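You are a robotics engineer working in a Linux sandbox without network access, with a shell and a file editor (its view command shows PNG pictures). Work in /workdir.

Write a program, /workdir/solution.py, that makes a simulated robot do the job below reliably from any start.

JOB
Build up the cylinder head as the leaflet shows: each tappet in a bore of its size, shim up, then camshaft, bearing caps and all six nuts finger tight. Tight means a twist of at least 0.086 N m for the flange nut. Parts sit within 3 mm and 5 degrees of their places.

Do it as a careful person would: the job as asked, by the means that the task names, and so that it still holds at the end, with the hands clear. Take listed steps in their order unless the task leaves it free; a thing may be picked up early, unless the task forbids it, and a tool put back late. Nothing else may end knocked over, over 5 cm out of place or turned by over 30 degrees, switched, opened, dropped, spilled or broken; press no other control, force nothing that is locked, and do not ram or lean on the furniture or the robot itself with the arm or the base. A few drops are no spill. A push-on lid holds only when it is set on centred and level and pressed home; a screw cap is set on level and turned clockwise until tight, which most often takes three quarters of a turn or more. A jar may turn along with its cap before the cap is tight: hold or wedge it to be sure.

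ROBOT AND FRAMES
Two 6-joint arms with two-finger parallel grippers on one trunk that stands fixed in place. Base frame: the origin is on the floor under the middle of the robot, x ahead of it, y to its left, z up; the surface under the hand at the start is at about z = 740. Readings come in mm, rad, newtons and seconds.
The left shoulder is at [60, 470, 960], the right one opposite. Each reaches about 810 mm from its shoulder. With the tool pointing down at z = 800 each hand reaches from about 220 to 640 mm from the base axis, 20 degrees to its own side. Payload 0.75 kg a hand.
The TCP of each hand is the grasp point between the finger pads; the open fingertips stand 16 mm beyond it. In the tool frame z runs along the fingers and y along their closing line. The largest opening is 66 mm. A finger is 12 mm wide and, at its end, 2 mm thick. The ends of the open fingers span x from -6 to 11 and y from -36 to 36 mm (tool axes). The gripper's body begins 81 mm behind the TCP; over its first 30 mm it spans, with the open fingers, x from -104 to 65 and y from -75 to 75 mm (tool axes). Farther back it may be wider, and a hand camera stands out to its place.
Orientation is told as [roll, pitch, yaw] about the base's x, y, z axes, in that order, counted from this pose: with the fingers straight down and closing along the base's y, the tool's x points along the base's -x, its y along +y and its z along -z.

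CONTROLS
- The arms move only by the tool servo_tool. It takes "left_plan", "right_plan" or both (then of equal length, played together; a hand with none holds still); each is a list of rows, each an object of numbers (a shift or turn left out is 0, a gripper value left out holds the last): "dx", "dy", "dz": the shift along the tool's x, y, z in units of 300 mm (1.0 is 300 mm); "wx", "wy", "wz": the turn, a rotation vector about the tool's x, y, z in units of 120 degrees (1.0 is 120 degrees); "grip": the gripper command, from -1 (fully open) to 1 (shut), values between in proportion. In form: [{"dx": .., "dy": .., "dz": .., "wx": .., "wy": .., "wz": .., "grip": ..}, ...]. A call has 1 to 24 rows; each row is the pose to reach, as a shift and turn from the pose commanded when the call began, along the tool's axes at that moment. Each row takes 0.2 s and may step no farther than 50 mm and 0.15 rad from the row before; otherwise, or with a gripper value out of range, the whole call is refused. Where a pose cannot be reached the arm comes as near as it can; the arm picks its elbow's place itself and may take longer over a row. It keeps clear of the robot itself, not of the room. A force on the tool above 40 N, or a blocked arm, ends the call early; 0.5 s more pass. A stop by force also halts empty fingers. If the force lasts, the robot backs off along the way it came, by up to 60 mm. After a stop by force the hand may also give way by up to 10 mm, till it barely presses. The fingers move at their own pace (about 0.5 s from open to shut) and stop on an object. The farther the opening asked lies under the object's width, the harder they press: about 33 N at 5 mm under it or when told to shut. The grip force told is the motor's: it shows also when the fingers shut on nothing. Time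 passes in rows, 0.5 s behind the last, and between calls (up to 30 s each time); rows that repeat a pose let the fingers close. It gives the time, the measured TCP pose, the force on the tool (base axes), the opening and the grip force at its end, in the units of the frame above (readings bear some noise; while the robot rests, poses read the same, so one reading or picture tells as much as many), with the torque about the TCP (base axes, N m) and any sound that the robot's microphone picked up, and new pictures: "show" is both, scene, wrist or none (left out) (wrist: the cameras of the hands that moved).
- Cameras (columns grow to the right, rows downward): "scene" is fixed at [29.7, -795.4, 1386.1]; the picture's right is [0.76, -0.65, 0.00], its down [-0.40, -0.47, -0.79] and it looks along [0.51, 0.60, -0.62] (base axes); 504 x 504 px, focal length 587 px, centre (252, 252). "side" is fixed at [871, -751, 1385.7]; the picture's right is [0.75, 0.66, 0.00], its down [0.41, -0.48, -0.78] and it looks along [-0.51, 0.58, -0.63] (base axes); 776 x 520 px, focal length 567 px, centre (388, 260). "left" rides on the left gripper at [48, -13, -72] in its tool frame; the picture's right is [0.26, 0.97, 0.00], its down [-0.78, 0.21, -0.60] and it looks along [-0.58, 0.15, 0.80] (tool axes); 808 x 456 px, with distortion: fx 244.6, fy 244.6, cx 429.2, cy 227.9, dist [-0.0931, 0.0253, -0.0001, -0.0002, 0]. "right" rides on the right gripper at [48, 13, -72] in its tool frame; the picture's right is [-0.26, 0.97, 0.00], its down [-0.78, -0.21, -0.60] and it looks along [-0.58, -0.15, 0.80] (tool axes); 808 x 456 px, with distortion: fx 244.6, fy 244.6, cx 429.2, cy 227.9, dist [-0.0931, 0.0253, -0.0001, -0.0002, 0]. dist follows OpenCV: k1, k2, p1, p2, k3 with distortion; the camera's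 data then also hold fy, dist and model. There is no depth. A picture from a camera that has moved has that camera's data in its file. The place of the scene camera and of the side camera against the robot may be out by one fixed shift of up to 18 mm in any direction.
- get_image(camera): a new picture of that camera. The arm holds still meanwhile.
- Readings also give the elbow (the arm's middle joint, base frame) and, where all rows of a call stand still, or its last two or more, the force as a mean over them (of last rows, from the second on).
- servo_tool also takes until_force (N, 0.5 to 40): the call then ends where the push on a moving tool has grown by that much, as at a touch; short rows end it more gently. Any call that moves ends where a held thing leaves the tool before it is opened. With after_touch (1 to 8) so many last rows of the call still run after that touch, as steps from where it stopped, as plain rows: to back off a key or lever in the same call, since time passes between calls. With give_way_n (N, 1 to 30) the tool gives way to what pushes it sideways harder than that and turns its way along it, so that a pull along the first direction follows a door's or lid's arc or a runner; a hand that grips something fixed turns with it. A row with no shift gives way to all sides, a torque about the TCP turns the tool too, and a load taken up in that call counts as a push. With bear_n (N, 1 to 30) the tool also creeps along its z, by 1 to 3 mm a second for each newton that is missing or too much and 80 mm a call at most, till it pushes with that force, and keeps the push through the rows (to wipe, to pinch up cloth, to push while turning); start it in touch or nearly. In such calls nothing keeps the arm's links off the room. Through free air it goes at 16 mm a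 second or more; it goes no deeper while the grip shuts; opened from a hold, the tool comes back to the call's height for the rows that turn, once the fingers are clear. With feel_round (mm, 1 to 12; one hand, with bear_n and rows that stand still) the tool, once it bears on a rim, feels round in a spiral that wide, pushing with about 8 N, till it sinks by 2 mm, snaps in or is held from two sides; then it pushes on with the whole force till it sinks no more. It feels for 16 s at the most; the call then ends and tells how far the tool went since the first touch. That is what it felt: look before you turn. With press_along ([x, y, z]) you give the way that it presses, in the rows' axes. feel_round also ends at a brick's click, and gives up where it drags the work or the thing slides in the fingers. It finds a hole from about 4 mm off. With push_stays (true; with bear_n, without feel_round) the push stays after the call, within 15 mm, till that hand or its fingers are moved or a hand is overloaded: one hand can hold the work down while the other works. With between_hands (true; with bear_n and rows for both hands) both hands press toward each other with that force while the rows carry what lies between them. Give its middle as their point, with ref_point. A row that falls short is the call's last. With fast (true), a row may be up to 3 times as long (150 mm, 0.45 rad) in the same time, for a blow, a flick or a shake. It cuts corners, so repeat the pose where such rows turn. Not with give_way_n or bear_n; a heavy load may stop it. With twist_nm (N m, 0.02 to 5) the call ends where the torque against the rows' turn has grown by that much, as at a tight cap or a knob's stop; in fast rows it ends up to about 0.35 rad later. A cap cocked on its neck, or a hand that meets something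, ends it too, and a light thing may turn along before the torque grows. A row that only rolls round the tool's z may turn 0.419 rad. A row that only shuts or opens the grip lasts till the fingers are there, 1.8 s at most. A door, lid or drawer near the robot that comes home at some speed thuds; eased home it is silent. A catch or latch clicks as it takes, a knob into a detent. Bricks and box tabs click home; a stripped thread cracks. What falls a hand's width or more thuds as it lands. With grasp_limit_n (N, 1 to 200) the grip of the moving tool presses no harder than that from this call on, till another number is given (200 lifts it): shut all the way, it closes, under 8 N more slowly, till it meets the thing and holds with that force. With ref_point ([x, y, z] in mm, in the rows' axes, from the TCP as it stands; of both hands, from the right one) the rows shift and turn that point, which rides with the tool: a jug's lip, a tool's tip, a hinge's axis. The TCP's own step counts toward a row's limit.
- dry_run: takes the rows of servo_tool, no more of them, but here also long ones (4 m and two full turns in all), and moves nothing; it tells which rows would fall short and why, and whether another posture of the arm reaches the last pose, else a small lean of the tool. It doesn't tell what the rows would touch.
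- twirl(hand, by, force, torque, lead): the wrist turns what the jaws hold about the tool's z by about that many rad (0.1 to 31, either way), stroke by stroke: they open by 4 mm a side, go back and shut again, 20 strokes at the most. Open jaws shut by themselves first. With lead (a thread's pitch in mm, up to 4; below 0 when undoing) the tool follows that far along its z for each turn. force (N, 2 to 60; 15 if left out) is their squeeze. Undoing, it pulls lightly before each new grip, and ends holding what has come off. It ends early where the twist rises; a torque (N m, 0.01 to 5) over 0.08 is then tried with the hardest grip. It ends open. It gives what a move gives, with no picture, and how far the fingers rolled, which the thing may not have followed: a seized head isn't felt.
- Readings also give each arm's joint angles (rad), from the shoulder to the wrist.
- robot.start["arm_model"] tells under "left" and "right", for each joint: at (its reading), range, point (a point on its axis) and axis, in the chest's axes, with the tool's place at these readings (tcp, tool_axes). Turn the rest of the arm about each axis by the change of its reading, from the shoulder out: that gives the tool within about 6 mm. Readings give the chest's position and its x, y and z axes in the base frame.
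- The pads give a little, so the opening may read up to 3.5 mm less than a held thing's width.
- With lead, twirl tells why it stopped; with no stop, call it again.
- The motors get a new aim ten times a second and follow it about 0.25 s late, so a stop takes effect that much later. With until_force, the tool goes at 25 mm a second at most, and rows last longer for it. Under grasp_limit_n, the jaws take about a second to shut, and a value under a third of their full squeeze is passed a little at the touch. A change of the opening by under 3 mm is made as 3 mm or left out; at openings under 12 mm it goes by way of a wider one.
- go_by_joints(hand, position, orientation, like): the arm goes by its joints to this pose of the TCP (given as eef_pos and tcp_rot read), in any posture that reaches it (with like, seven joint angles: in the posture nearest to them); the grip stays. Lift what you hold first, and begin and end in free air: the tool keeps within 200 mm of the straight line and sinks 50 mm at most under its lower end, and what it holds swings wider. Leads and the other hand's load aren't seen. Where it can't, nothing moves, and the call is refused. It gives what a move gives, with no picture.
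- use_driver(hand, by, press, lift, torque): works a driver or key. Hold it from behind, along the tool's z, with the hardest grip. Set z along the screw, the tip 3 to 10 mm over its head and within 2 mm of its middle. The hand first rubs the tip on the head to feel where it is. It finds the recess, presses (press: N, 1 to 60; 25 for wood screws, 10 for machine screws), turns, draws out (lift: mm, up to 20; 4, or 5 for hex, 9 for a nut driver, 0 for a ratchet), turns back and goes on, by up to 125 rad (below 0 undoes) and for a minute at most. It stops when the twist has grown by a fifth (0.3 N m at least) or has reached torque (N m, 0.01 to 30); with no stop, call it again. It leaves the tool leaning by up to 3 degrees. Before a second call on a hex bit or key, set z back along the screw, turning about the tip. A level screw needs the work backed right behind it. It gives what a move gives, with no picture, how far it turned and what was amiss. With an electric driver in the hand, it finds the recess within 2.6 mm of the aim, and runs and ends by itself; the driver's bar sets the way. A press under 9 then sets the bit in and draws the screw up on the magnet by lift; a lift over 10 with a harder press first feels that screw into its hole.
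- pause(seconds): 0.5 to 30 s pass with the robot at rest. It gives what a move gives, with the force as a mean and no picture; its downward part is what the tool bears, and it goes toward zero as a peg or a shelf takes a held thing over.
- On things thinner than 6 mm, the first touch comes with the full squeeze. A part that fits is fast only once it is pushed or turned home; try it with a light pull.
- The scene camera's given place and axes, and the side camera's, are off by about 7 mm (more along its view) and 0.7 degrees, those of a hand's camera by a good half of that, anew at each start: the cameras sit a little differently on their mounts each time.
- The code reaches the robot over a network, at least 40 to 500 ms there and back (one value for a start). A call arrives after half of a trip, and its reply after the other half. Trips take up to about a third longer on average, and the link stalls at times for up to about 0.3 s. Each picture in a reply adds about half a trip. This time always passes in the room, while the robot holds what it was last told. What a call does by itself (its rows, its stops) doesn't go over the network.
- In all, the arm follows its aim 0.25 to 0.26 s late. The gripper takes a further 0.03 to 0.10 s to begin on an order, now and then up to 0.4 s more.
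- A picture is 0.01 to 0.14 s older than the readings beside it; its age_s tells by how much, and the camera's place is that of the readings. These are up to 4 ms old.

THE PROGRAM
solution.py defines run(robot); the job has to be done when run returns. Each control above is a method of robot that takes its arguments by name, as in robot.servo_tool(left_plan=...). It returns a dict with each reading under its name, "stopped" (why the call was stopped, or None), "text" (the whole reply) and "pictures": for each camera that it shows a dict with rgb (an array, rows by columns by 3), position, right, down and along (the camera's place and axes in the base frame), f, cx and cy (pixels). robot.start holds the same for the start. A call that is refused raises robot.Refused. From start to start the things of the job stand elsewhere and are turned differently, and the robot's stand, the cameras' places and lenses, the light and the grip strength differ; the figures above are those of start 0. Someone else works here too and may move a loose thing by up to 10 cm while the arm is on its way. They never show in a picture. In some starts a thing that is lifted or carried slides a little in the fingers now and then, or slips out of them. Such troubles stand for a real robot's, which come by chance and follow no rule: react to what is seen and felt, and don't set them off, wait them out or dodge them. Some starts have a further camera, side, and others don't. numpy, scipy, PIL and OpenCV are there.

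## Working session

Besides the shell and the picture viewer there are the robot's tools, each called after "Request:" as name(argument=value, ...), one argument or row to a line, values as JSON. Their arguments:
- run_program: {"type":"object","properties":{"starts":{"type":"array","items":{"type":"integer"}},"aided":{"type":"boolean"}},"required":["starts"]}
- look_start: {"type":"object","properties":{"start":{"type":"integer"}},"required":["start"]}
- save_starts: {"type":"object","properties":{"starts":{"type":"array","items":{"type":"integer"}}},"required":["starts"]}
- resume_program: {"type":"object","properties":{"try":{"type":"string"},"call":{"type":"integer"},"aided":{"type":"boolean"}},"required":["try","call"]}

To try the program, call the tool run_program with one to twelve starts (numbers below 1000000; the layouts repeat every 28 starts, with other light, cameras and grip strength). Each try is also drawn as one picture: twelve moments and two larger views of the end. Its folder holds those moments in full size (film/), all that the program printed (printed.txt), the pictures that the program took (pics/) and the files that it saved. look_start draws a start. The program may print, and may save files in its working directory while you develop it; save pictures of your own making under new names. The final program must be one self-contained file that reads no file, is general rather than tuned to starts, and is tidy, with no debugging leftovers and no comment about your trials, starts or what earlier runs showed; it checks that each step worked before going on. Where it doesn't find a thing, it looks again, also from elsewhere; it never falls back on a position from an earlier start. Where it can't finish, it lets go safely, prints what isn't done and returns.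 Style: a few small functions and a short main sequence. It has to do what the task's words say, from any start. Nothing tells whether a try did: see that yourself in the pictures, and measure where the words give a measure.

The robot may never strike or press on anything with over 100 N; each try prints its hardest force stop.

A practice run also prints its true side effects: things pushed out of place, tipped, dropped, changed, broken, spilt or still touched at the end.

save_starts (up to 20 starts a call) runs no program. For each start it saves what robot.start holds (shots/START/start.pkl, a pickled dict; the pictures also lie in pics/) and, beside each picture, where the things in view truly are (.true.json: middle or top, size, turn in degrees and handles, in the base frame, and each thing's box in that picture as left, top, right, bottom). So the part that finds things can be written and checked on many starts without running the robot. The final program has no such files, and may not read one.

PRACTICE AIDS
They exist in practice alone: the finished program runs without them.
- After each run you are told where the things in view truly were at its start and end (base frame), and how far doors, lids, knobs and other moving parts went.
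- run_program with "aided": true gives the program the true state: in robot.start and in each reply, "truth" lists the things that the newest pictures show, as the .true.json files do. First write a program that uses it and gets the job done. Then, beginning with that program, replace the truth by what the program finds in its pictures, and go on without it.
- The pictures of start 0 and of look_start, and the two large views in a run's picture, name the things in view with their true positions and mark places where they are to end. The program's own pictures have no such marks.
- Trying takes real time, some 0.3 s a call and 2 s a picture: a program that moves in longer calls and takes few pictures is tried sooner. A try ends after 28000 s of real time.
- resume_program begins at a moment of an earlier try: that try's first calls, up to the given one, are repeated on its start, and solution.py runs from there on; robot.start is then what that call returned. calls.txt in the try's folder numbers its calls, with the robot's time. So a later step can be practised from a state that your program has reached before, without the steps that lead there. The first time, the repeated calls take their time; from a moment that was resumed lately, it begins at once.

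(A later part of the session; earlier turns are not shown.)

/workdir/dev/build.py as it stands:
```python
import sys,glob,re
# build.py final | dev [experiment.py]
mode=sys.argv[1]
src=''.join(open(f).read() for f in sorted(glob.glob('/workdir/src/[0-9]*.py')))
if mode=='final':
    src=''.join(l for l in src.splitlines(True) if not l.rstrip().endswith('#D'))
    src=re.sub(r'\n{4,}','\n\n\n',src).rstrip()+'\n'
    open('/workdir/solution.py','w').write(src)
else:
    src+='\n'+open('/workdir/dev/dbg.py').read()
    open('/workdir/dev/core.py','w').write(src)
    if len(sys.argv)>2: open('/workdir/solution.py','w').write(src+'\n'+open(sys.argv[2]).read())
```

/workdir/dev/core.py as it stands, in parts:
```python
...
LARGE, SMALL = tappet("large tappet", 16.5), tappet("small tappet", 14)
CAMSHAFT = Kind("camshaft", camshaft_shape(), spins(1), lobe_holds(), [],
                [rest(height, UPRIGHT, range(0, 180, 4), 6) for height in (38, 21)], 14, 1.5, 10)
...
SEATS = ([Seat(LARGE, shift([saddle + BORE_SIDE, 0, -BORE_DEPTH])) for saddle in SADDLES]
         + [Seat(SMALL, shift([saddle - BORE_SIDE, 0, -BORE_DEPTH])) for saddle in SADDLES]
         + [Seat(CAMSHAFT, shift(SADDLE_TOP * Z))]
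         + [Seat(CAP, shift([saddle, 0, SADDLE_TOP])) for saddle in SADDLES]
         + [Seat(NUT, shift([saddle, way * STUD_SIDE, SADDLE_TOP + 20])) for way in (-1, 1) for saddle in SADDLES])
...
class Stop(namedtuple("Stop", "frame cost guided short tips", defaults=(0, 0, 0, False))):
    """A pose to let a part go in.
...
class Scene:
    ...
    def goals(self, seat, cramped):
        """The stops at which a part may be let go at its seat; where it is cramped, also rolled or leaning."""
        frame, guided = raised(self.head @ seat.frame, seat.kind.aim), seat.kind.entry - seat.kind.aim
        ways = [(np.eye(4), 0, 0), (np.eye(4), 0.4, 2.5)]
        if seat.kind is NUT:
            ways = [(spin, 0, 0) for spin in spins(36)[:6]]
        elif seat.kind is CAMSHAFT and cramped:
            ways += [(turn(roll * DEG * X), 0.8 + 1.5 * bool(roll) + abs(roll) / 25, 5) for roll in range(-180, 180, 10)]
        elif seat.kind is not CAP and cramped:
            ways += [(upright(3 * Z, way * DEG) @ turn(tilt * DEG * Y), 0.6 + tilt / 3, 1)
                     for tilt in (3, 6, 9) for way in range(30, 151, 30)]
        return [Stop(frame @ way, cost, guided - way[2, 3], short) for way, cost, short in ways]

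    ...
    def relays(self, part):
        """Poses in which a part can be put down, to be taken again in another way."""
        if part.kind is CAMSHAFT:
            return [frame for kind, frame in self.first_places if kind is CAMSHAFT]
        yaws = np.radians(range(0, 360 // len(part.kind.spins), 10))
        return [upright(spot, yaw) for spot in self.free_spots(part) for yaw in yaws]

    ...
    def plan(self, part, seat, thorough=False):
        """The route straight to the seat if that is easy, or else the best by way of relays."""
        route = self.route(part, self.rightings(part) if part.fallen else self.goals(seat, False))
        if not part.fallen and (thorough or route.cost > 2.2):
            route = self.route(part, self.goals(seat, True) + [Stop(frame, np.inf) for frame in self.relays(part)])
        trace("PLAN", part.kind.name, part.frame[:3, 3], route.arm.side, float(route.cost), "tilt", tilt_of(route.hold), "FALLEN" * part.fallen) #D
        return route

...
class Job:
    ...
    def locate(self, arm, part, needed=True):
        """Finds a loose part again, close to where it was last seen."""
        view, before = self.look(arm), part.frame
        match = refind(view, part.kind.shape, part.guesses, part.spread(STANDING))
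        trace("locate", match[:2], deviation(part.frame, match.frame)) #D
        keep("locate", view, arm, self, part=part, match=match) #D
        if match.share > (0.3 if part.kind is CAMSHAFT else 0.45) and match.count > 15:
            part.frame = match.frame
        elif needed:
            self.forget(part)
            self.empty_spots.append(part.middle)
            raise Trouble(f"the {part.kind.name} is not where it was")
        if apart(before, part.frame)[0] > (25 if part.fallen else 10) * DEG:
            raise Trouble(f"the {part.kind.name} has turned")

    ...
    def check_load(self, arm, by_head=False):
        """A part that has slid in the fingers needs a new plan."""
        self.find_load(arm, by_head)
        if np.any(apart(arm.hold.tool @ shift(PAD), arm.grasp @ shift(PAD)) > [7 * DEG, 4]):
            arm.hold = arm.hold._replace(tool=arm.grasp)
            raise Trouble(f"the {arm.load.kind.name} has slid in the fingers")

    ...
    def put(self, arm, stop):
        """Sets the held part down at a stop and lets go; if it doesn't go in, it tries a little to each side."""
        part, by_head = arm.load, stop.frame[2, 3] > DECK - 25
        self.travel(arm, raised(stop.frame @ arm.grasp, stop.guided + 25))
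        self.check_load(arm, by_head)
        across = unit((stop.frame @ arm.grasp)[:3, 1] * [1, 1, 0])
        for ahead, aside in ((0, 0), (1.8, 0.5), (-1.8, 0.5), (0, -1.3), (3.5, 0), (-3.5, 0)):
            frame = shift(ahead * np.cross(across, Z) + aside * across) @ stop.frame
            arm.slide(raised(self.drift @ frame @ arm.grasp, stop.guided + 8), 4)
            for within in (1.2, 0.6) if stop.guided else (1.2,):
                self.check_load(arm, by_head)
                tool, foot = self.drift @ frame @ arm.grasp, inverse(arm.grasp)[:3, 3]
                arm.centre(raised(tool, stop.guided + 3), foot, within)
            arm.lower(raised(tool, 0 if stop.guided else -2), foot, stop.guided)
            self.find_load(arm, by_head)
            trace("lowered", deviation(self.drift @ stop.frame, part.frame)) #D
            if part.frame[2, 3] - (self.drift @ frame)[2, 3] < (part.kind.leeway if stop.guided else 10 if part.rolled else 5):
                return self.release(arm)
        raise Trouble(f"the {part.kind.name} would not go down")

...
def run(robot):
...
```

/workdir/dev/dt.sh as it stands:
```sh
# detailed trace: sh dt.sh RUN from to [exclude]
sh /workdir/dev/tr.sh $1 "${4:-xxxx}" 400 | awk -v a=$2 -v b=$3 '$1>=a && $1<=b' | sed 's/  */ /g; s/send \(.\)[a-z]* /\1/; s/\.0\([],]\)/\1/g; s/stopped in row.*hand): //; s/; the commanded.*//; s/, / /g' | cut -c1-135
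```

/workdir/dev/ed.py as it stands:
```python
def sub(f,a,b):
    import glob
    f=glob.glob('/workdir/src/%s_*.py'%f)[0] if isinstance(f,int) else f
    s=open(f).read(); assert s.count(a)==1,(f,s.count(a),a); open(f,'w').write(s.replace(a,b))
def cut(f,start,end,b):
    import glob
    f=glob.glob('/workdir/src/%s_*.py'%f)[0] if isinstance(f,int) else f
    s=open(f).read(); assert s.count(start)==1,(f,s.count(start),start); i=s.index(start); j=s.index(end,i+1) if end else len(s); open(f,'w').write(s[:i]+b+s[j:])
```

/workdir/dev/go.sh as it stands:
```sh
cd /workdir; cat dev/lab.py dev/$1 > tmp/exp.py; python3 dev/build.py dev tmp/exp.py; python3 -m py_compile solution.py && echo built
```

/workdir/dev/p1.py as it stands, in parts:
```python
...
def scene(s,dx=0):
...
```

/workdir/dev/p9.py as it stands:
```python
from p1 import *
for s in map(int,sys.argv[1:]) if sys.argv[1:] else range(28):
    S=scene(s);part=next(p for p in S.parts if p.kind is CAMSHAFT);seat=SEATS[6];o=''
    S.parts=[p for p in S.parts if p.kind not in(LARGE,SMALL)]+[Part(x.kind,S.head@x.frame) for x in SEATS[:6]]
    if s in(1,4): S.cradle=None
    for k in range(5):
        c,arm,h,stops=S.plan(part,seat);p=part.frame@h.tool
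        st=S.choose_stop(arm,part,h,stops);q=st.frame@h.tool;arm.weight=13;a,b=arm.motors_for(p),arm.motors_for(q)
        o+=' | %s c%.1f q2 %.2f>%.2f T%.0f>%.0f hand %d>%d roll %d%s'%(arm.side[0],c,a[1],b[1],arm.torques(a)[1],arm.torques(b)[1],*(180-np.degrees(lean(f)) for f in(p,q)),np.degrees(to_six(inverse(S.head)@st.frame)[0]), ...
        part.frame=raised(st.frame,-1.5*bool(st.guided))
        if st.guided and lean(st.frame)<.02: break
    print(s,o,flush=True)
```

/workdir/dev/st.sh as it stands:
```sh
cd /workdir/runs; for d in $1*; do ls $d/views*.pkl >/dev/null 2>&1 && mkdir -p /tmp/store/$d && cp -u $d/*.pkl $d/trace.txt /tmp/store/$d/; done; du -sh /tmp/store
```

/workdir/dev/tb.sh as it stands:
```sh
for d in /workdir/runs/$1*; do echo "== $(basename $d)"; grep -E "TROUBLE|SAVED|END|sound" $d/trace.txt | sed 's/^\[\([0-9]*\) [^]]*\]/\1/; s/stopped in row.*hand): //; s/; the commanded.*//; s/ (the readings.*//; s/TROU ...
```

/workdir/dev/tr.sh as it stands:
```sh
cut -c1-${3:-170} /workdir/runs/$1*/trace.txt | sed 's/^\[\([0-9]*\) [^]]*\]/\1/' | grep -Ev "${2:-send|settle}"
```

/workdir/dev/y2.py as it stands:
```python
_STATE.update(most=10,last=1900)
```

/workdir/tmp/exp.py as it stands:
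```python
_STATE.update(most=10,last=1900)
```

```bash
cd /workdir && kill -- -$(cat /tmp/bash_jobs.1000/5e137aee5ef5/pid); cat > tmp/e.py <<'E'
from ed import *
sub(6,'''0.6 + tilt / 3, 1)''','''0.6 + tilt ** 2 / 50, 1)''')
sub(6,'''            route = self.route(part, self.goals(seat, True) + [Stop(frame, np.inf) for frame in self.relays(part)])
''','''            relays = [Stop(frame, np.inf) for frame in self.relays(part) if thorough or part.kind is not CAMSHAFT]
            route = self.route(part, self.goals(seat, True) + relays)
''')
E
dev/py ../tmp/e.py; python3 dev/build.py dev; dev/py p9.py 1; cat > tmp/a.py <<'E'
from p1 import *
import cProfile,pstats
S=scene(11);part=next(p for p in S.parts if p.kind is LARGE)
cProfile.run('S.plan(part,SEATS[1])','/tmp/prof');pstats.Stats('/tmp/prof').sort_stats('cumtime').print_stats(12)
E
dev/py ../tmp/a.py | tail -18 | cut -c1-130
```

```text
1  | r c11.0 q2 0.82>0.87 T16>15 hand 20>33 roll 170 | r c8.0 q2 0.84>0.52 T15>13 hand 20>50 roll 100 | r c5.3 q2 0.78>0.56 T15>14 hand 10>50 roll 40 | r c1.5 q2 0.77>0.53 T15>14 hand 10>30 roll 0
   Ordered by: cumulative time
   List reduced from 152 to 12 due to restriction <12>

   ncalls  tottime  percall  cumtime  percall filename:lineno(function)
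        1    0.000    0.000   16.237   16.237 {built-in method builtins.exec}
        1    0.000    0.000   16.237   16.237 <string>:1(<module>)
        1    0.000    0.000   16.237   16.237 /workdir/dev/core.py:1165(plan)
        2    0.004    0.002   16.235    8.117 /workdir/dev/core.py:1152(route)
      184    0.042    0.000   16.227    0.088 /workdir/dev/core.py:1076(efforts)
      184    0.079    0.000   16.135    0.088 /workdir/dev/core.py:1060(effort)
      168    3.219    0.019   15.317    0.091 /workdir/dev/core.py:1032(clearance)
      428    7.503    0.018   10.897    0.025 /workdir/dev/core.py:237(distance)
     7092    0.303    0.000    2.351    0.000 /workdir/dev/core.py:31(length)
     7092    2.026    0.000    2.026    0.000 {built-in method numpy._core._multiarray_umath.c_einsum}
    20872    1.172    0.000    1.172    0.000 {method 'reduce' of 'numpy.ufunc' objects}
```

```bash
cd /workdir && echo "_STATE.update(most=14,last=1900)" > dev/y2.py && sh dev/go.sh y2.py
```

```text
built
```

Request:
run_program(
  starts=[57,60,67,68,79,58,74,65,70,81,56,72],
  aided=true,
)

```text
start 57: the program ran to its end; ended at 3156 s after 1416 calls; force stops 1, the hardest at 40 N; side effects: none; picture: runs/036_start57/film.png
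truly, at the start (base frame, mm): large tappet middle [408.0, 280.0, 757.0], turned -100.0 degrees; small tappet middle [396.0, 211.0, 757.0], turned -100.0 degrees; large tappet middle [335.0, 222.0, 757.0], turned -100.0 degrees; small tappet middle [469.0, 269.0, 757.0], turned -100.0 degrees; large tappet middle [347.0, 291.0, 757.0], turned -100.0 degrees; small tappet middle [457.0, 200.0, 757.0], turned -100.0 degrees; camshaft middle [543.0, -148.0, 763.0], turned -94.0 degrees; bearing cap middle [450.0, -435.0, 754.0], turned -118.0 degrees; bearing cap middle [422.0, -486.0, 754.0], turned -118.0 degrees; bearing cap middle [395.0, -537.0, 754.0], turned -118.0 degrees; flange nut middle [380.0, -397.0, 750.0], turned -118.0 degrees; flange nut middle [340.0, -375.0, 750.0], turned -118.0 degrees; flange nut middle [353.0, -448.0, 750.0], turned -118.0 degrees; flange nut middle [312.0, -426.0, 750.0], turned -118.0 degrees; flange nut middle [325.0, -499.0, 750.0], turned -118.0 degrees; flange nut middle [285.0, -478.0, 750.0], turned -118.0 degrees
truly, at the end (base frame, mm): large tappet middle [400.0, -176.0, 811.0], turned -54.0 degrees; small tappet middle [400.0, -136.0, 811.0], turned -14.0 degrees; large tappet middle [400.0, 8.0, 811.0], turned 149.0 degrees; small tappet middle [400.0, -44.0, 811.0], turned -82.0 degrees; large tappet middle [400.0, -84.0, 811.0], turned 0.0 degrees; small tappet middle [400.0, -228.0, 811.0], turned 152.0 degrees; camshaft middle [400.0, -92.0, 842.0], turned -90.0 degrees; bearing cap middle [400.0, -202.0, 852.0], turned -91.0 degrees; bearing cap middle [400.0, -111.0, 852.0], turned 90.0 degrees; bearing cap middle [399.0, -19.0, 852.0], turned 90.0 degrees; flange nut middle [423.0, -110.0, 868.0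], turned 135.0 degrees; flange nut middle [423.0, -202.0, 868.0], turned -38.0 degrees; flange nut middle [377.0, -202.0, 868.0], turned -41.0 degrees; flange nut middle [423.0, -18.0, 868.0], turned 108.0 degrees; flange nut middle [377.0, -18.0, 868.0], turned 28.0 degrees; flange nut middle [377.0, -110.0, 868.0], turned 80.0 degrees

start 60: the program ran to its end; ended at 2703 s after 1080 calls; force stops 0; side effects: none; picture: runs/036_start60/film.png
truly, at the start (base frame, mm): large tappet middle [489.0, 311.0, 757.0], turned -124.0 degrees; small tappet middle [450.0, 253.0, 757.0], turned -124.0 degrees; large tappet middle [398.0, 288.0, 757.0], turned -124.0 degrees; small tappet middle [540.0, 277.0, 757.0], turned -124.0 degrees; large tappet middle [438.0, 346.0, 757.0], turned -124.0 degrees; small tappet middle [501.0, 219.0, 757.0], turned -124.0 degrees; camshaft middle [455.0, -244.0, 763.0], turned 175.0 degrees; bearing cap middle [528.0, -318.0, 754.0], turned -97.0 degrees; bearing cap middle [521.0, -375.0, 754.0], turned -97.0 degrees; bearing cap middle [513.0, -433.0, 754.0], turned -97.0 degrees; flange nut middle [450.0, -307.0, 750.0], turned -97.0 degrees; flange nut middle [404.0, -301.0, 750.0], turned -97.0 degrees; flange nut middle [442.0, -365.0, 750.0], turned -97.0 degrees; flange nut middle [397.0, -359.0, 750.0], turned -97.0 degrees; flange nut middle [435.0, -422.0, 750.0], turned -97.0 degrees; flange nut middle [389.0, -417.0, 750.0], turned -97.0 degrees
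truly, at the end (base frame, mm): large tappet middle [450.0, 16.0, 811.0], turned -111.0 degrees; small tappet middle [450.0, 56.0, 811.0], turned -15.0 degrees; large tappet middle [450.0, -76.0, 811.0], turned 93.0 degrees; small tappet middle [450.0, -36.0, 811.0], turned -112.0 degrees; large tappet middle [450.0, 108.0, 811.0], turned -35.0 degrees; small tappet middle [450.0, -128.0, 811.0], turned -101.0 degrees; camshaft middle [450.0, 8.0, 842.0], turned -90.0 degrees; bearing cap middle [450.0, -102.0, 852.0], turned -91.0 degrees; bearing cap middle [450.0, -9.0, 852.0], turned 90.0 degrees; bearing cap middle [450.0, 81.0, 852.0], turned 90.0 degrees; flange nut middle [473.0, -102.0, 868.0], turned 117.0 degrees; flange nut middle [473.0, -10.0, 868.0], turned -170.0 degrees; flange nut middle [427.0, -102.0, 868.0], turned 15.0 degrees; flange nut middle [473.0, 82.0, 868.0], turned 176.0 degrees; flange nut middle [427.0, 82.0, 868.0], turned -142.0 degrees; flange nut middle [427.0, -10.0, 868.0], turned 166.0 degrees

start 67: the program ran to its end; ended at 3235 s after 1340 calls; force stops 0; side effects: none; picture: runs/036_start67/film.png
truly, at the start (base frame, mm): large tappet middle [531.0, 259.0, 757.0], turned -71.0 degrees; small tappet middle [554.0, 193.0, 757.0], turned -71.0 degrees; large tappet middle [496.0, 173.0, 757.0], turned -71.0 degrees; small tappet middle [590.0, 279.0, 757.0], turned -71.0 degrees; large tappet middle [473.0, 239.0, 757.0], turned -71.0 degrees; small tappet middle [613.0, 213.0, 757.0], turned -71.0 degrees; camshaft middle [458.0, -117.0, 780.0], turned -91.0 degrees; bearing cap middle [628.0, -371.0, 754.0], turned -98.0 degrees; bearing cap middle [620.0, -429.0, 754.0], turned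 -98.0 degrees; bearing cap middle [612.0, -486.0, 754.0], turned -98.0 degrees; flange nut middle [550.0, -361.0, 750.0], turned -98.0 degrees; flange nut middle [504.0, -355.0, 750.0], turned -98.0 degrees; flange nut middle [542.0, -418.0, 750.0], turned -98.0 degrees; flange nut middle [496.0, -412.0, 750.0], turned -98.0 degrees; flange nut middle [534.0, -476.0, 750.0], turned -98.0 degrees; flange nut middle [488.0, -469.0, 750.0], turned -98.0 degrees
truly, at the end (base frame, mm): large tappet middle [600.0, 8.0, 811.0], turned -160.0 degrees; small tappet middle [600.0, -228.0, 811.0], turned 18.0 degrees; large tappet middle [600.0, -176.0, 811.0], turned 169.0 degrees; small tappet middle [600.0, -44.0, 811.0], turned 135.0 degrees; large tappet middle [601.0, -84.0, 811.0], turned -9.0 degrees; small tappet middle [600.0, -136.0, 811.0], turned -2.0 degrees; camshaft middle [600.0, -92.0, 842.0], turned -90.0 degrees; bearing cap middle [600.0, -203.0, 852.0], turned -90.0 degrees; bearing cap middle [600.0, -111.0, 852.0], turned -90.0 degrees; bearing cap middle [600.0, -19.0, 852.0], turned -90.0 degrees; flange nut middle [623.0, -202.0, 868.0], turned -7.0 degrees; flange nut middle [623.0, -110.0, 868.0], turned 4.0 degrees; flange nut middle [623.0, -18.0, 868.0], turned 14.0 degrees; flange nut middle [577.0, -202.0, 868.0], turned 172.0 degrees; flange nut middle [577.0, -110.0, 868.0], turned 1.0 degrees; flange nut middle [577.0, -18.0, 868.0], turned 7.0 degrees

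start 68: the program ran to its end; ended at 2917 s after 1305 calls; force stops 0; side effects: none; picture: runs/036_start68/film.png
truly, at the start (base frame, mm): large tappet middle [539.0, 359.0, 757.0], turned -70.0 degrees; small tappet middle [562.0, 293.0, 757.0], turned -70.0 degrees; large tappet middle [504.0, 272.0, 757.0], turned -70.0 degrees; small tappet middle [597.0, 379.0, 757.0], turned -70.0 degrees; large tappet middle [480.0, 338.0, 757.0], turned -70.0 degrees; small tappet middle [621.0, 313.0, 757.0], turned -70.0 degrees; camshaft middle [413.0, 6.0, 780.0], turned -95.0 degrees; bearing cap middle [681.0, -296.0, 754.0], turned -122.0 degrees; bearing cap middle [650.0, -345.0, 754.0], turned -122.0 degrees; bearing cap middle [619.0, -394.0, 754.0], turned -122.0 degrees; flange nut middle [615.0, -254.0, 750.0], turned -122.0 degrees; flange nut middle [576.0, -229.0, 750.0], turned -122.0 degrees; flange nut middle [584.0, -303.0, 750.0], turned -122.0 degrees; flange nut middle [545.0, -278.0, 750.0], turned -122.0 degrees; flange nut middle [553.0, -352.0, 750.0], turned -122.0 degrees; flange nut middle [514.0, -327.0, 750.0], turned -122.0 degrees
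truly, at the end (base frame, mm): large tappet middle [600.0, 108.0, 811.0], turned -55.0 degrees; small tappet middle [600.0, -128.0, 811.0], turned -88.0 degrees; large tappet middle [600.0, -76.0, 811.0], turned -47.0 degrees; small tappet middle [600.0, 56.0, 811.0], turned -47.0 degrees; large tappet middle [600.0, 16.0, 811.0], turned 176.0 degrees; small tappet middle [600.0, -36.0, 811.0], turned -62.0 degrees; camshaft middle [600.0, 8.0, 842.0], turned -90.0 degrees; bearing cap middle [600.0, -103.0, 852.0], turned -90.0 degrees; bearing cap middle [599.0, -11.0, 852.0], turned -90.0 degrees; bearing cap middle [601.0, 81.0, 852.0], turned 90.0 degrees; flange nut middle [623.0, -10.0, 868.0], turned -178.0 degrees; flange nut middle [623.0, -102.0, 868.0], turned -170.0 degrees; flange nut middle [577.0, -102.0, 868.0], turned -55.0 degrees; flange nut middle [623.0, 82.0, 868.0], turned -64.0 degrees; flange nut middle [577.0, 82.0, 868.0], turned -45.0 degrees; flange nut middle [577.0, -10.0, 868.0], turned -175.0 degrees

start 79: the program ran to its end; ended at 3201 s after 1273 calls; force stops 0; side effects: none; picture: runs/036_start79/film.png
truly, at the start (base frame, mm): large tappet middle [658.0, 279.0, 757.0], turned -128.0 degrees; small tappet middle [615.0, 224.0, 757.0], turned -128.0 degrees; large tappet middle [566.0, 262.0, 757.0], turned -128.0 degrees; small tappet middle [707.0, 241.0, 757.0], turned -128.0 degrees; large tappet middle [609.0, 317.0, 757.0], turned -128.0 degrees; small tappet middle [664.0, 186.0, 757.0], turned -128.0 degrees; camshaft middle [434.0, -86.0, 780.0], turned -92.0 degrees; bearing cap middle [647.0, -371.0, 754.0], turned -102.0 degrees; bearing cap middle [634.0, -427.0, 754.0],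 turned -102.0 degrees; bearing cap middle [622.0, -484.0, 754.0], turned -102.0 degrees; flange nut middle [570.0, -354.0, 750.0], turned -102.0 degrees; flange nut middle [525.0, -344.0, 750.0], turned -102.0 degrees; flange nut middle [557.0, -410.0, 750.0], turned -102.0 degrees; flange nut middle [512.0, -400.0, 750.0], turned -102.0 degrees; flange nut middle [545.0, -467.0, 750.0], turned -102.0 degrees; flange nut middle [500.0, -457.0, 750.0], turned -102.0 degrees
truly, at the end (base frame, mm): large tappet middle [600.0, -34.0, 811.0], turned -135.0 degrees; small tappet middle [600.0, -86.0, 811.0], turned -69.0 degrees; large tappet middle [600.0, -126.0, 811.0], turned -166.0 degrees; small tappet middle [600.0, 6.0, 811.0], turned -89.0 degrees; large tappet middle [600.0, 58.0, 811.0], turned 143.0 degrees; small tappet middle [600.0, -178.0, 811.0], turned -98.0 degrees; camshaft middle [600.0, -42.0, 842.0], turned -90.0 degrees; bearing cap middle [600.0, -151.0, 852.0], turned -90.0 degrees; bearing cap middle [600.0, -61.0, 852.0], turned -90.0 degrees; bearing cap middle [601.0, 31.0, 852.0], turned 90.0 degrees; flange nut middle [623.0, -152.0, 868.0], turned -140.0 degrees; flange nut middle [623.0, -60.0, 868.0], turned -114.0 degrees; flange nut middle [577.0, -152.0, 868.0], turned -131.0 degrees; flange nut middle [623.0, 32.0, 868.0], turned -178.0 degrees; flange nut middle [577.0, 32.0, 868.0], turned -121.0 degrees; flange nut middle [577.0, -60.0, 868.0], turned 0.0 degrees

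start 58: the program crashed; ended at 1069 s after 406 calls; force stops 0; side effects: none; picture: runs/036_start58/film.png
truly, at the start (base frame, mm): large tappet middle [382.0, 295.0, 757.0], turned -102.0 degrees; small tappet middle [368.0, 226.0, 757.0], turned -102.0 degrees; large tappet middle [307.0, 239.0, 757.0], turned -102.0 degrees; small tappet middle [443.0, 282.0, 757.0], turned -102.0 degrees; large tappet middle [321.0, 308.0, 757.0], turned -102.0 degrees; small tappet middle [428.0, 214.0, 757.0], turned -102.0 degrees; camshaft middle [293.0, -45.0, 780.0], turned -93.0 degrees; bearing cap middle [532.0, -298.0, 754.0], turned -94.0 degrees; bearing cap middle [528.0, -356.0, 754.0], turned -94.0 degrees; bearing cap middle [524.0, -414.0, 754.0], turned -94.0 degrees; flange nut middle [453.0, -293.0, 750.0], turned -94.0 degrees; flange nut middle [407.0, -290.0, 750.0], turned -94.0 degrees; flange nut middle [449.0, -351.0, 750.0], turned -94.0 degrees; flange nut middle [403.0, -347.0, 750.0], turned -94.0 degrees; flange nut middle [445.0, -408.0, 750.0], turned -94.0 degrees; flange nut middle [399.0, -405.0, 750.0], turned -94.0 degrees
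truly, at the end (base frame, mm): large tappet middle [450.0, -34.0, 811.0], turned 5.0 degrees; small tappet middle [450.0, -86.0, 811.0], turned 39.0 degrees; large tappet middle [450.0, -126.0, 811.0], turned -42.0 degrees; small tappet middle [450.0, 6.0, 811.0], turned -11.0 degrees; large tappet middle [450.0, 58.0, 811.0], turned 0.0 degrees; small tappet middle [450.0, -178.0, 811.0], turned -42.0 degrees; camshaft middle [294.0, -37.0, 780.0], turned -94.0 degrees; bearing cap middle [532.0, -298.0, 754.0], turned -94.0 degrees; bearing cap middle [528.0, -356.0, 754.0], turned -94.0 degrees; bearing cap middle [524.0, -414.0, 754.0], turned -94.0 degrees; flange nut middle [453.0, -293.0, 750.0], turned -94.0 degrees; flange nut middle [407.0, -290.0, 750.0], turned -94.0 degrees; flange nut middle [449.0, -351.0, 750.0], turned -94.0 degrees; flange nut middle [403.0, -347.0, 750.0], turned -94.0 degrees; flange nut middle [445.0, -408.0, 750.0], turned -94.0 degrees; flange nut middle [399.0, -405.0, 750.0], turned -94.0 degrees
too many troubles

start 74: the program ran to its end; ended at 2570 s after 1175 calls; force stops 0; side effects: none; picture: runs/036_start74/film.png
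truly, at the start (base frame, mm): large tappet middle [597.0, 357.0, 757.0], turned -121.0 degrees; small tappet middle [561.0, 297.0, 757.0], turned -121.0 degrees; large tappet middle [508.0, 329.0, 757.0], turned -121.0 degrees; small tappet middle [650.0, 325.0, 757.0], turned -121.0 degrees; large tappet middle [544.0, 389.0, 757.0], turned -121.0 degrees; small tappet middle [614.0, 265.0, 757.0], turned -121.0 degrees; camshaft middle [351.0, -32.0, 780.0], turned -89.0 degrees; bearing cap middle [631.0, -287.0, 754.0], turned -96.0 degrees; bearing cap middle [626.0, -345.0, 754.0], turned -96.0 degrees; bearing cap middle [620.0, -402.0, 754.0], turned -96.0 degrees; flange nut middle [553.0, -279.0, 750.0], turned -96.0 degrees; flange nut middle [507.0, -275.0, 750.0], turned -96.0 degrees; flange nut middle [547.0, -337.0, 750.0], turned -96.0 degrees; flange nut middle [501.0, -333.0, 750.0], turned -96.0 degrees; flange nut middle [541.0, -395.0, 750.0], turned -96.0 degrees; flange nut middle [496.0, -390.0, 750.0], turned -96.0 degrees
truly, at the end (base frame, mm): large tappet middle [550.0, 16.0, 811.0], turned 144.0 degrees; small tappet middle [550.0, -36.0, 811.0], turned -145.0 degrees; large tappet middle [550.0, -76.0, 811.0], turned 138.0 degrees; small tappet middle [550.0, 56.0, 811.0], turned -107.0 degrees; large tappet middle [550.0, 108.0, 811.0], turned 118.0 degrees; small tappet middle [550.0, -128.0, 811.0], turned -90.0 degrees; camshaft middle [550.0, 8.0, 842.0], turned -90.0 degrees; bearing cap middle [550.0, -102.0, 852.0], turned -90.0 degrees; bearing cap middle [550.0, -10.0, 852.0], turned -90.0 degrees; bearing cap middle [550.0, 81.0, 852.0], turned 90.0 degrees; flange nut middle [573.0, -102.0, 868.0], turned -112.0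 degrees; flange nut middle [573.0, -10.0, 868.0], turned -7.0 degrees; flange nut middle [573.0, 82.0, 868.0], turned -101.0 degrees; flange nut middle [527.0, -102.0, 868.0], turned -2.0 degrees; flange nut middle [527.0, 82.0, 868.0], turned -113.0 degrees; flange nut middle [527.0, -10.0, 868.0], turned -3.0 degrees

start 65: the program crashed; ended at 655 s after 238 calls; force stops 0; side effects: none; picture: runs/036_start65/film.png
truly, at the start (base frame, mm): large tappet middle [499.0, 229.0, 757.0], turned -121.0 degrees; small tappet middle [463.0, 169.0, 757.0], turned -121.0 degrees; large tappet middle [409.0, 201.0, 757.0], turned -121.0 degrees; small tappet middle [552.0, 197.0, 757.0], turned -121.0 degrees; large tappet middle [446.0, 261.0, 757.0], turned -121.0 degrees; small tappet middle [516.0, 137.0, 757.0], turned -121.0 degrees; camshaft middle [274.0, -62.0, 780.0], turned -93.0 degrees; bearing cap middle [444.0, -397.0, 754.0], turned -103.0 degrees; bearing cap middle [431.0, -453.0, 754.0], turned -103.0 degrees; bearing cap middle [418.0, -510.0, 754.0], turned -103.0 degrees; flange nut middle [367.0, -379.0, 750.0], turned -103.0 degrees; flange nut middle [322.0, -369.0, 750.0], turned -103.0 degrees; flange nut middle [354.0, -436.0, 750.0], turned -103.0 degrees; flange nut middle [309.0, -425.0, 750.0], turned -103.0 degrees; flange nut middle [341.0, -492.0, 750.0], turned -103.0 degrees; flange nut middle [296.0, -482.0, 750.0], turned -103.0 degrees
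truly, at the end (base frame, mm): large tappet middle [499.0, 229.0, 757.0], turned -121.0 degrees; small tappet middle [463.0, 169.0, 757.0], turned -121.0 degrees; large tappet middle [447.0, 10.0, 822.0], turned 116.0 degrees; small tappet middle [552.0, 197.0, 757.0], turned -121.0 degrees; large tappet middle [446.0, 261.0, 757.0], turned -121.0 degrees; small tappet middle [516.0, 137.0, 757.0], turned -121.0 degrees; camshaft middle [274.0, -62.0, 780.0], turned -93.0 degrees; bearing cap middle [444.0, -397.0, 754.0], turned -103.0 degrees; bearing cap middle [431.0, -453.0, 754.0], turned -103.0 degrees; bearing cap middle [418.0, -510.0, 754.0], turned -103.0 degrees; flange nut middle [367.0, -379.0, 750.0], turned -103.0 degrees; flange nut middle [322.0, -369.0, 750.0], turned -103.0 degrees; flange nut middle [354.0, -436.0, 750.0], turned -103.0 degrees; flange nut middle [309.0, -425.0, 750.0], turned -103.0 degrees; flange nut middle [341.0, -492.0, 750.0], turned -103.0 degrees; flange nut middle [296.0, -482.0, 750.0], turned -103.0 degrees
too many troubles

start 70: the program ran to its end; ended at 4093 s after 1800 calls; force stops 0; side effects: none; picture: runs/036_start70/film.png
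truly, at the start (base frame, mm): large tappet middle [611.0, 257.0, 757.0], turned -74.0 degrees; small tappet middle [631.0, 189.0, 757.0], turned -74.0 degrees; large tappet middle [571.0, 172.0, 757.0], turned -74.0 degrees; small tappet middle [670.0, 274.0, 757.0], turned -74.0 degrees; large tappet middle [551.0, 239.0, 757.0], turned -74.0 degrees; small tappet middle [690.0, 207.0, 757.0], turned -74.0 degrees; camshaft middle [430.0, -67.0, 780.0], turned -90.0 degrees; bearing cap middle [545.0, -381.0, 754.0], turned -89.0 degrees; bearing cap middle [546.0, -439.0, 754.0], turned -89.0 degrees; bearing cap middle [547.0, -497.0, 754.0], turned -89.0 degrees; flange nut middle [466.0, -382.0, 750.0], turned -89.0 degrees; flange nut middle [420.0, -383.0, 750.0], turned -89.0 degrees; flange nut middle [467.0, -440.0, 750.0], turned -89.0 degrees; flange nut middle [421.0, -441.0, 750.0], turned -89.0 degrees; flange nut middle [468.0, -498.0, 750.0], turned -89.0 degrees; flange nut middle [422.0, -499.0, 750.0], turned -89.0 degrees
truly, at the end (base frame, mm): large tappet middle [600.0, 8.0, 811.0], turned -74.0 degrees; small tappet middle [600.0, -228.0, 811.0], turned -4.0 degrees; large tappet middle [600.0, -176.0, 811.0], turned -14.0 degrees; small tappet middle [600.0, -44.0, 811.0], turned -39.0 degrees; large tappet middle [600.0, -84.0, 811.0], turned -18.0 degrees; small tappet middle [600.0, -136.0, 811.0], turned -68.0 degrees; camshaft middle [600.0, -91.0, 842.0], turned -90.0 degrees; bearing cap middle [600.0, -201.0, 852.0], turned -90.0 degrees; bearing cap middle [600.0, -110.0, 852.0], turned -90.0 degrees; bearing cap middle [599.0, -18.0, 852.0], turned 89.0 degrees; flange nut middle [623.0, -202.0, 868.0], turned 166.0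 degrees; flange nut middle [623.0, -110.0, 868.0], turned -1.0 degrees; flange nut middle [623.0, -18.0, 868.0], turned -167.0 degrees; flange nut middle [577.0, -202.0, 868.0], turned 168.0 degrees; flange nut middle [577.0, -110.0, 868.0], turned 28.0 degrees; flange nut middle [577.0, -18.0, 868.0], turned 37.0 degrees

start 81: the program ran to its end; ended at 2767 s after 1153 calls; force stops 0; side effects: none; picture: runs/036_start81/film.png
truly, at the start (base frame, mm): large tappet middle [635.0, 384.0, 757.0], turned -94.0 degrees; small tappet middle [630.0, 314.0, 757.0], turned -94.0 degrees; large tappet middle [568.0, 318.0, 757.0], turned -94.0 degrees; small tappet middle [696.0, 380.0, 757.0], turned -94.0 degrees; large tappet middle [573.0, 388.0, 757.0], turned -94.0 degrees; small tappet middle [692.0, 310.0, 757.0], turned -94.0 degrees; camshaft middle [428.0, 4.0, 780.0], turned -92.0 degrees; bearing cap middle [679.0, -292.0, 754.0], turned -105.0 degrees; bearing cap middle [663.0, -348.0, 754.0], turned -105.0 degrees; bearing cap middle [648.0, -404.0, 754.0], turned -105.0 degrees; flange nut middle [602.0, -271.0, 750.0], turned -105.0 degrees; flange nut middle [558.0, -259.0, 750.0], turned -105.0 degrees; flange nut middle [587.0, -327.0, 750.0], turned -105.0 degrees; flange nut middle [543.0, -315.0, 750.0], turned -105.0 degrees; flange nut middle [571.0, -383.0, 750.0], turned -105.0 degrees; flange nut middle [527.0, -371.0, 750.0], turned -105.0 degrees
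truly, at the end (base frame, mm): large tappet middle [600.0, 16.0, 811.0], turned -101.0 degrees; small tappet middle [600.0, -128.0, 811.0], turned -38.0 degrees; large tappet middle [600.0, -76.0, 811.0], turned -59.0 degrees; small tappet middle [600.0, 56.0, 811.0], turned -121.0 degrees; large tappet middle [600.0, 108.0, 811.0], turned -100.0 degrees; small tappet middle [600.0, -36.0, 811.0], turned -83.0 degrees; camshaft middle [600.0, 8.0, 842.0], turned -90.0 degrees; bearing cap middle [600.0, -103.0, 852.0], turned -91.0 degrees; bearing cap middle [600.0, -10.0, 852.0], turned -89.0 degrees; bearing cap middle [600.0, 81.0, 852.0], turned 90.0 degrees; flange nut middle [623.0, -10.0, 868.0], turned -49.0 degrees; flange nut middle [623.0, -102.0, 868.0], turned -59.0 degrees; flange nut middle [577.0, -102.0, 868.0], turned -59.0 degrees; flange nut middle [623.0, 82.0, 868.0], turned -100.0 degrees; flange nut middle [577.0, 82.0, 868.0], turned -138.0 degrees; flange nut middle [577.0, -10.0, 868.0], turned -178.0 degrees

start 56: the program ran to its end; ended at 2524 s after 1148 calls; force stops 0; side effects: none; picture: runs/036_start56/film.png
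truly, at the start (base frame, mm): large tappet middle [434.0, 218.0, 757.0], turned -73.0 degrees; small tappet middle [455.0, 152.0, 757.0], turned -73.0 degrees; large tappet middle [396.0, 133.0, 757.0], turned -73.0 degrees; small tappet middle [493.0, 237.0, 757.0], turned -73.0 degrees; large tappet middle [375.0, 200.0, 757.0], turned -73.0 degrees; small tappet middle [514.0, 170.0, 757.0], turned -73.0 degrees; camshaft middle [334.0, -122.0, 780.0], turned -93.0 degrees; bearing cap middle [611.0, -399.0, 754.0], turned -104.0 degrees; bearing cap middle [597.0, -455.0, 754.0], turned -104.0 degrees; bearing cap middle [583.0, -511.0, 754.0], turned -104.0 degrees; flange nut middle [534.0, -379.0, 750.0], turned -104.0 degrees; flange nut middle [490.0, -368.0, 750.0], turned -104.0 degrees; flange nut middle [520.0, -436.0, 750.0], turned -104.0 degrees; flange nut middle [475.0, -424.0, 750.0], turned -104.0 degrees; flange nut middle [506.0, -492.0, 750.0], turned -104.0 degrees; flange nut middle [461.0, -481.0, 750.0], turned -104.0 degrees
truly, at the end (base frame, mm): large tappet middle [500.0, -42.0, 811.0], turned 172.0 degrees; small tappet middle [500.0, -278.0, 811.0], turned -12.0 degrees; large tappet middle [500.0, -226.0, 811.0], turned 168.0 degrees; small tappet middle [500.0, -94.0, 811.0], turned -39.0 degrees; large tappet middle [500.0, -134.0, 811.0], turned 12.0 degrees; small tappet middle [500.0, -186.0, 811.0], turned -137.0 degrees; camshaft middle [500.0, -142.0, 842.0], turned -90.0 degrees; bearing cap middle [500.0, -253.0, 852.0], turned -90.0 degrees; bearing cap middle [500.0, -160.0, 852.0], turned -91.0 degrees; bearing cap middle [500.0, -69.0, 852.0], turned -90.0 degrees; flange nut middle [523.0, -160.0, 868.0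], turned -58.0 degrees; flange nut middle [523.0, -252.0, 868.0], turned -29.0 degrees; flange nut middle [477.0, -252.0, 868.0], turned -100.0 degrees; flange nut middle [523.0, -68.0, 868.0], turned -171.0 degrees; flange nut middle [477.0, -68.0, 868.0], turned -179.0 degrees; flange nut middle [477.0, -160.0, 868.0], turned 51.0 degrees

start 72: the program crashed; ended at 2133 s after 1188 calls; force stops 0; side effects: ch nut3 is still touched; picture: runs/036_start72/film.png
truly, at the start (base frame, mm): large tappet middle [451.0, 213.0, 757.0], turned -72.0 degrees; small tappet middle [473.0, 147.0, 757.0], turned -72.0 degrees; large tappet middle [415.0, 127.0, 757.0], turned -72.0 degrees; small tappet middle [510.0, 233.0, 757.0], turned -72.0 degrees; large tappet middle [393.0, 194.0, 757.0], turned -72.0 degrees; small tappet middle [532.0, 166.0, 757.0], turned -72.0 degrees; camshaft middle [392.0, -115.0, 780.0], turned -86.0 degrees; bearing cap middle [533.0, -384.0, 754.0], turned -78.0 degrees; bearing cap middle [545.0, -441.0, 754.0], turned -78.0 degrees; bearing cap middle [557.0, -498.0, 754.0], turned -78.0 degrees; flange nut middle [456.0, -400.0, 750.0], turned -78.0 degrees; flange nut middle [411.0, -410.0, 750.0], turned -78.0 degrees; flange nut middle [468.0, -457.0, 750.0], turned -78.0 degrees; flange nut middle [423.0, -466.0, 750.0], turned -78.0 degrees; flange nut middle [479.0, -514.0, 750.0], turned -78.0 degrees; flange nut middle [434.0, -523.0, 750.0], turned -78.0 degrees
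truly, at the end (base frame, mm): large tappet middle [550.0, -84.0, 811.0], turned -47.0 degrees; small tappet middle [550.0, -228.0, 811.0], turned 34.0 degrees; large tappet middle [550.0, -176.0, 811.0], turned -172.0 degrees; small tappet middle [550.0, -44.0, 811.0], turned -164.0 degrees; large tappet middle [550.0, 8.0, 811.0], turned -22.0 degrees; small tappet middle [550.0, -136.0, 811.0], turned -126.0 degrees; camshaft middle [550.0, -91.0, 842.0], turned -90.0 degrees; bearing cap middle [550.0, -203.0, 853.0], turned -90.0 degrees; bearing cap middle [550.0, -110.0, 853.0], turned -90.0 degrees; bearing cap middle [550.0, -18.0, 853.0], turned -90.0 degrees; flange nut middle [573.0, -202.0, 868.0], turned 62.0 degrees; flange nut middle [573.0, -110.0, 868.0], turned 62.0 degrees; flange nut middle [573.0, -18.0, 868.0], turned -109.0 degrees; flange nut middle [527.0, -202.0, 878.0], turned 168.0 degrees; flange nut middle [479.0, -514.0, 750.0], turned -78.0 degrees; flange nut middle [434.0, -523.0, 750.0], turned -78.0 degrees
too many troubles
```

```bash
cd /workdir && cp -r src tmp/src_036 && sh dev/st.sh 036 && sh dev/tb.sh 036 | sed 's/ has slid in the fingers/ slid/g; s/flange nut/nut/g; s/ tappet//g; s/ is not where it was/ gone/g; s/ would not go down/ stuck/g; s/fingers //g; s/TROUBLE //g'
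```

```text
4.1G	/tmp/store
== 036_start56
#f #0 #1 #2 #3 #4 #5 #6 #7 #8 #9 #10 [643 nut has turned] #11 #12 [851 nut has turned] #13 #14 #15 [1148 END 0] 
== 036_start57
#f [86 did not close on the large] [91 large gone] #0 #1 [197 large gone] #2 #3 #4 #5 [515 camshaft has turned] [599 camshaft has turned] #6 #7 #8 #9 #10 #11 #12 #13 #14 [1339 force on the tool passed its limit at 40 N] [1342 held thing left the tool] #15 [1416 END 0] 
== 036_start58
#f #0 #1 #2 #3 #4 #5 [359 held thing left the tool] [366 no way to bring the camshaft to its place] [369 no way to bring the camshaft to its place] [372 no way to bring the camshaft to its place] [375 no way to bring the camshaft to its place] [378 no way to bring the camshaft to its place] [381 no way to bring the camshaft to its place] [384 no way to bring the camshaft to its place] [387 no way to bring the camshaft to its place] [390 no way to bring the camshaft to its place] [393 no way to bring the camshaft to its place] [396 no way to bring the camshaft to its place] [399 no way to bring the camshaft to its place] [402 no way to bring the camshaft to its place] [405 no way to bring the camshaft to its place] 
== 036_start60
#f #0 #1 #2 #3 [218 small gone] #4 #5 #6 #7 #8 [482 bearing cap slid] #9 [509 nut has turned] #10 #11 #12 #13 #14 #15 [1080 END 0] 
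== 036_start65
#f [89 held thing left the tool] [102 no way to bring the large to its place] [112 no way to bring the large to its place] [120 no way to bring the large to its place] [128 no way to bring the large to its place] [143 no way to bring the large to its place] [151 no way to bring the large to its place] [159 no way to bring the large to its place] [167 no way to bring the large to its place] [187 no way to bring the large to its place] [195 no way to bring the large to its place] [208 no way to bring the large to its place] [221 no way to bring the large to its place] [229 no way to bring the large to its place] [237 no way to bring the large to its place] 
== 036_start67
#f #0 #1 #2 #3 #4 [431 held thing left the tool] #5 [600 camshaft has turned] [601 no way to bring the camshaft to its place] [653 camshaft has turned] [659 camshaft has turned] #6 #7 #8 #9 #10 #11 #12 #13 #14 #15 [1340 END 0] 
== 036_start68
#f #0 #1 #2 #3 [267 small gone] [283 small gone] [298 small gone] [371 arm was blocked (hand on something outside)] [407 small slid] #4 #5 #6 #7 #8 #9 #10 [795 nut slid] #11 #12 #13 #14 [1195 nut slid] [1219 nut slid] [1226 nut slid] #15 [1305 END 0] 
== 036_start70
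#f #0 #1 #2 #3 #4 #5 [568 camshaft has turned] [569 no way to bring the camshaft to its place] #6 #7 #8 #9 #10 [939 nut has turned] [944 nut has turned] #11 [1056 nut slid] [1175 nut is not tight] [1185 held thing left the tool] [1202 nut is not tight] [1225 nut is not tight] [1420 held thing left the tool] [1433 held thing left the tool] #12 [1455 nut has turned] #13 #14 [1663 nut has turned] [1668 nut has turned] #15 [1800 END 0] 
== 036_start72
#f #0 #1 #2 #3 #4 #5 #6 #7 #8 #9 #10 #11 #12 [923 nut stuck] [1027 nut slid] [1175 nut slid] [1176 no room for the hand with the nut] [1177 no room for the hand with the nut] [1178 no room for the hand with the nut] [1179 no room for the hand with the nut] [1180 no room for the hand with the nut] [1181 no room for the hand with the nut] [1182 no room for the hand with the nut] [1183 no room for the hand with the nut] [1184 no room for the hand with the nut] [1185 no room for the hand with the nut] [1186 no room for the hand with the nut] [1187 no room for the hand with the nut] 
== 036_start74
#f #0 #1 #2 #3 #4 #5 [436 camshaft has turned] #6 #7 #8 #9 #10 #11 [806 nut slid] #12 #13 #14 [1101 nut slid] #15 [1175 END 0] 
== 036_start79
#f #0 #1 #2 #3 #4 #5 [419 camshaft has turned] [426 camshaft has turned] [436 camshaft has turned] #6 #7 #8 #9 [712 nut stuck] #10 [792 nut gone] #11 [901 nut slid] #12 #13 #14 [1196 nut slid] #15 [1273 END 0] 
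== 036_start81
#f [59 held thing left the tool] #0 #1 #2 #3 #4 #5 #6 #7 #8 #9 #10 #11 [777 nut slid] [781 nut slid] #12 #13 #14 [1047 nut slid] #15 [1153 END 0] 
```

```bash
cd /workdir && sh dev/dt.sh 036_start72 825 925 "send|cross|centre|lower |head" | sed 's/TRUE//; s/yaw.*tilt/t/' | grep -v "^[0-9]* in hand" | cut -c1-100 | head -16;  sh dev/dt.sh 036_start72 840 858 "head|cross" | cut -c1-110 | head -44
```

```text
845 lowered [-0.3 -0.6 0.2 -3.1 -0.8 11.8]
873 lowered [0.6 -1.6 0.3 -0.4 0.6 3.4]
898 lowered [-0.2 -0.5 0.3 0.4 1 7]
923 lowered [-0.7 -0.6 0.5 -4.9 -1.8 8.8]
923 TROUBLE the flange nut would not go down
924 PLAN flange nut [530 -200.1 875.9] right 1.05 tilt 10 
924 STOP seat [528.2 -205.1 867.9] lean 0.0 0 hand 14.21 10.0
840 r2 at [526.7 -208.6 898.3] e [-6 -27 15 1 -9 3] q [434 586 1261 233 1153 2247] w 12.2 F [2.2 1.9 1.3] 
840 lower [0.8 1.4 12.7] strain 0.0
841 r2 at [526.7 -208.6 898.3] e [-6 -27 15 1 -9 3] q [434 586 1261 233 1153 2247] w 12.2 F [1.9 1.7 1.3] 
841 lower [0.8 1.4 12.7] strain 0.0
842 r2 at [526.7 -208.6 898.3] e [-6 -27 15 1 -9 3] q [434 586 1261 233 1153 2247] w 12.2 F [1.8 0.9 0.3] 
842 lower [0.8 1.4 12.7] strain 0.0
843 r2 at [526.7 -208.6 898.3] e [-6 -27 15 1 -9 3] q [434 586 1261 233 1153 2247] w 12.2 F [2.5 0.7 0.7] 
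843 lower [0.8 1.4 12.7] strain 0.0
844 r2 at [526.7 -208.6 898.3] e [-6 -27 15 1 -9 3] q [434 586 1261 233 1153 2247] w 12.2 F [2.1 1.4 1.4] 
845 in hand (78 0.66) [-0.1 2.8 -0.4 -1.5 -0.2 0.4] w 12.2 lean 0.56 TRUE [528 -199 885] yaw 160.0 tilt 1 off 
845 lowered [-0.3 -0.6 0.2 -3.1 -0.8 11.8]
846 r2 at [525 -209.8 899.8] e [-0 -55 14 -0 -9 -3] q [434 569 1285 233 1134 2249] w 12.2 F [10.2 5 0.1] 
847 in hand (80 0.67) [-0.3 2.9 -0.5 -1.5 -0.2 0.3] w 12.2 lean 0.19 TRUE [527 -200 886] yaw 160.0 tilt 2 off 
847 centre [1.6 1.1 5]
848 r2 at [523.5 -209.7 899.2] e [-2 -26 10 1 1 -3] q [436 568 1289 230 1136 2246] w 12.2 F [4.6 1.8 1] 
848 centre [-0 1.1 4.3]
849 in hand (65 0.54) [0.2 2.8 -0.6 -1.5 -0.3 0.4] w 12.2 lean 0.41 TRUE [525 -200 886] yaw 160.0 tilt 2 off [
849 centre [0.1 1.1 4.2]
850 r2 at [523.3 -209.5 895.1] e [-5 -9 4 4 2 -2] q [436 574 1293 233 1129 2242] w 12.2 F [-6.4 -2.2 2.9] 
850 centre [-0.2 1.3 0.2]
851 r2 at [522.7 -210.1 895] e [-4 -28 5 1 -2 -6] q [433 575 1291 239 1135 2243] w 12.2 F [-3.6 -0.4 0.4] 
851 centre [-0.9 0.7 0]
852 r2 at [523.4 -211 895.5] e [-2 -26 -5 -3 -5 5] q [431 573 1292 239 1134 2230] w 12.2 F [-4.6 -2 -1.4] 
852 centre [-0.2 -0.2 0.6]
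852 lower [-0.2 -0.2 9] strain 0.0
853 r2 at [524.1 -210.4 894] e [-0 -6 4 6 -3 -1] q [432 577 1292 239 1128 2239] w 12.2 F [-0.4 -2.7 5] 
853 lower [0.7 0.5 7.5] strain 0.1
854 r2 at [524.6 -210.6 893.4] e [2 -6 9 -2 -7 -3] q [431 579 1289 238 1129 2237] w 12.2 F [-6.6 -4.6 4.3] 
854 lower [1.1 0.2 6.9] strain 0.0
855 r2 at [524.6 -210.7 893.4] e [4 -4 10 -1 -7 -4] q [431 579 1289 238 1129 2236] w 12.2 F [-4.2 -3.4 6.3] 
855 lower [1.1 0.1 6.9] strain 1.34
856 r2 at [524.7 -210.8 893.2] e [4 -4 10 -0 -7 -3] q [431 580 1289 239 1129 2236] w 12.2 F [-2.5 -3 5.1] 
856 lower [1.2 0 6.7] strain 2.23
857 r2 at [525.4 -211.3 889.7] e [5 -9 11 3 -3 -4] q [430 586 1289 236 1125 2238] w 12.2 F [2.1 -1.1 2.9] 
857 lower [1.9 -0.5 3.2] strain 0.0
858 r2 at [525.4 -211.3 889.7] e [6 -9 12 6 -6 -5] q [430 586 1289 236 1125 2238] w 12.2 F [-0.8 -3.9 3.6] 
858 lower [1.9 -0.5 3.2] strain 0.0
```

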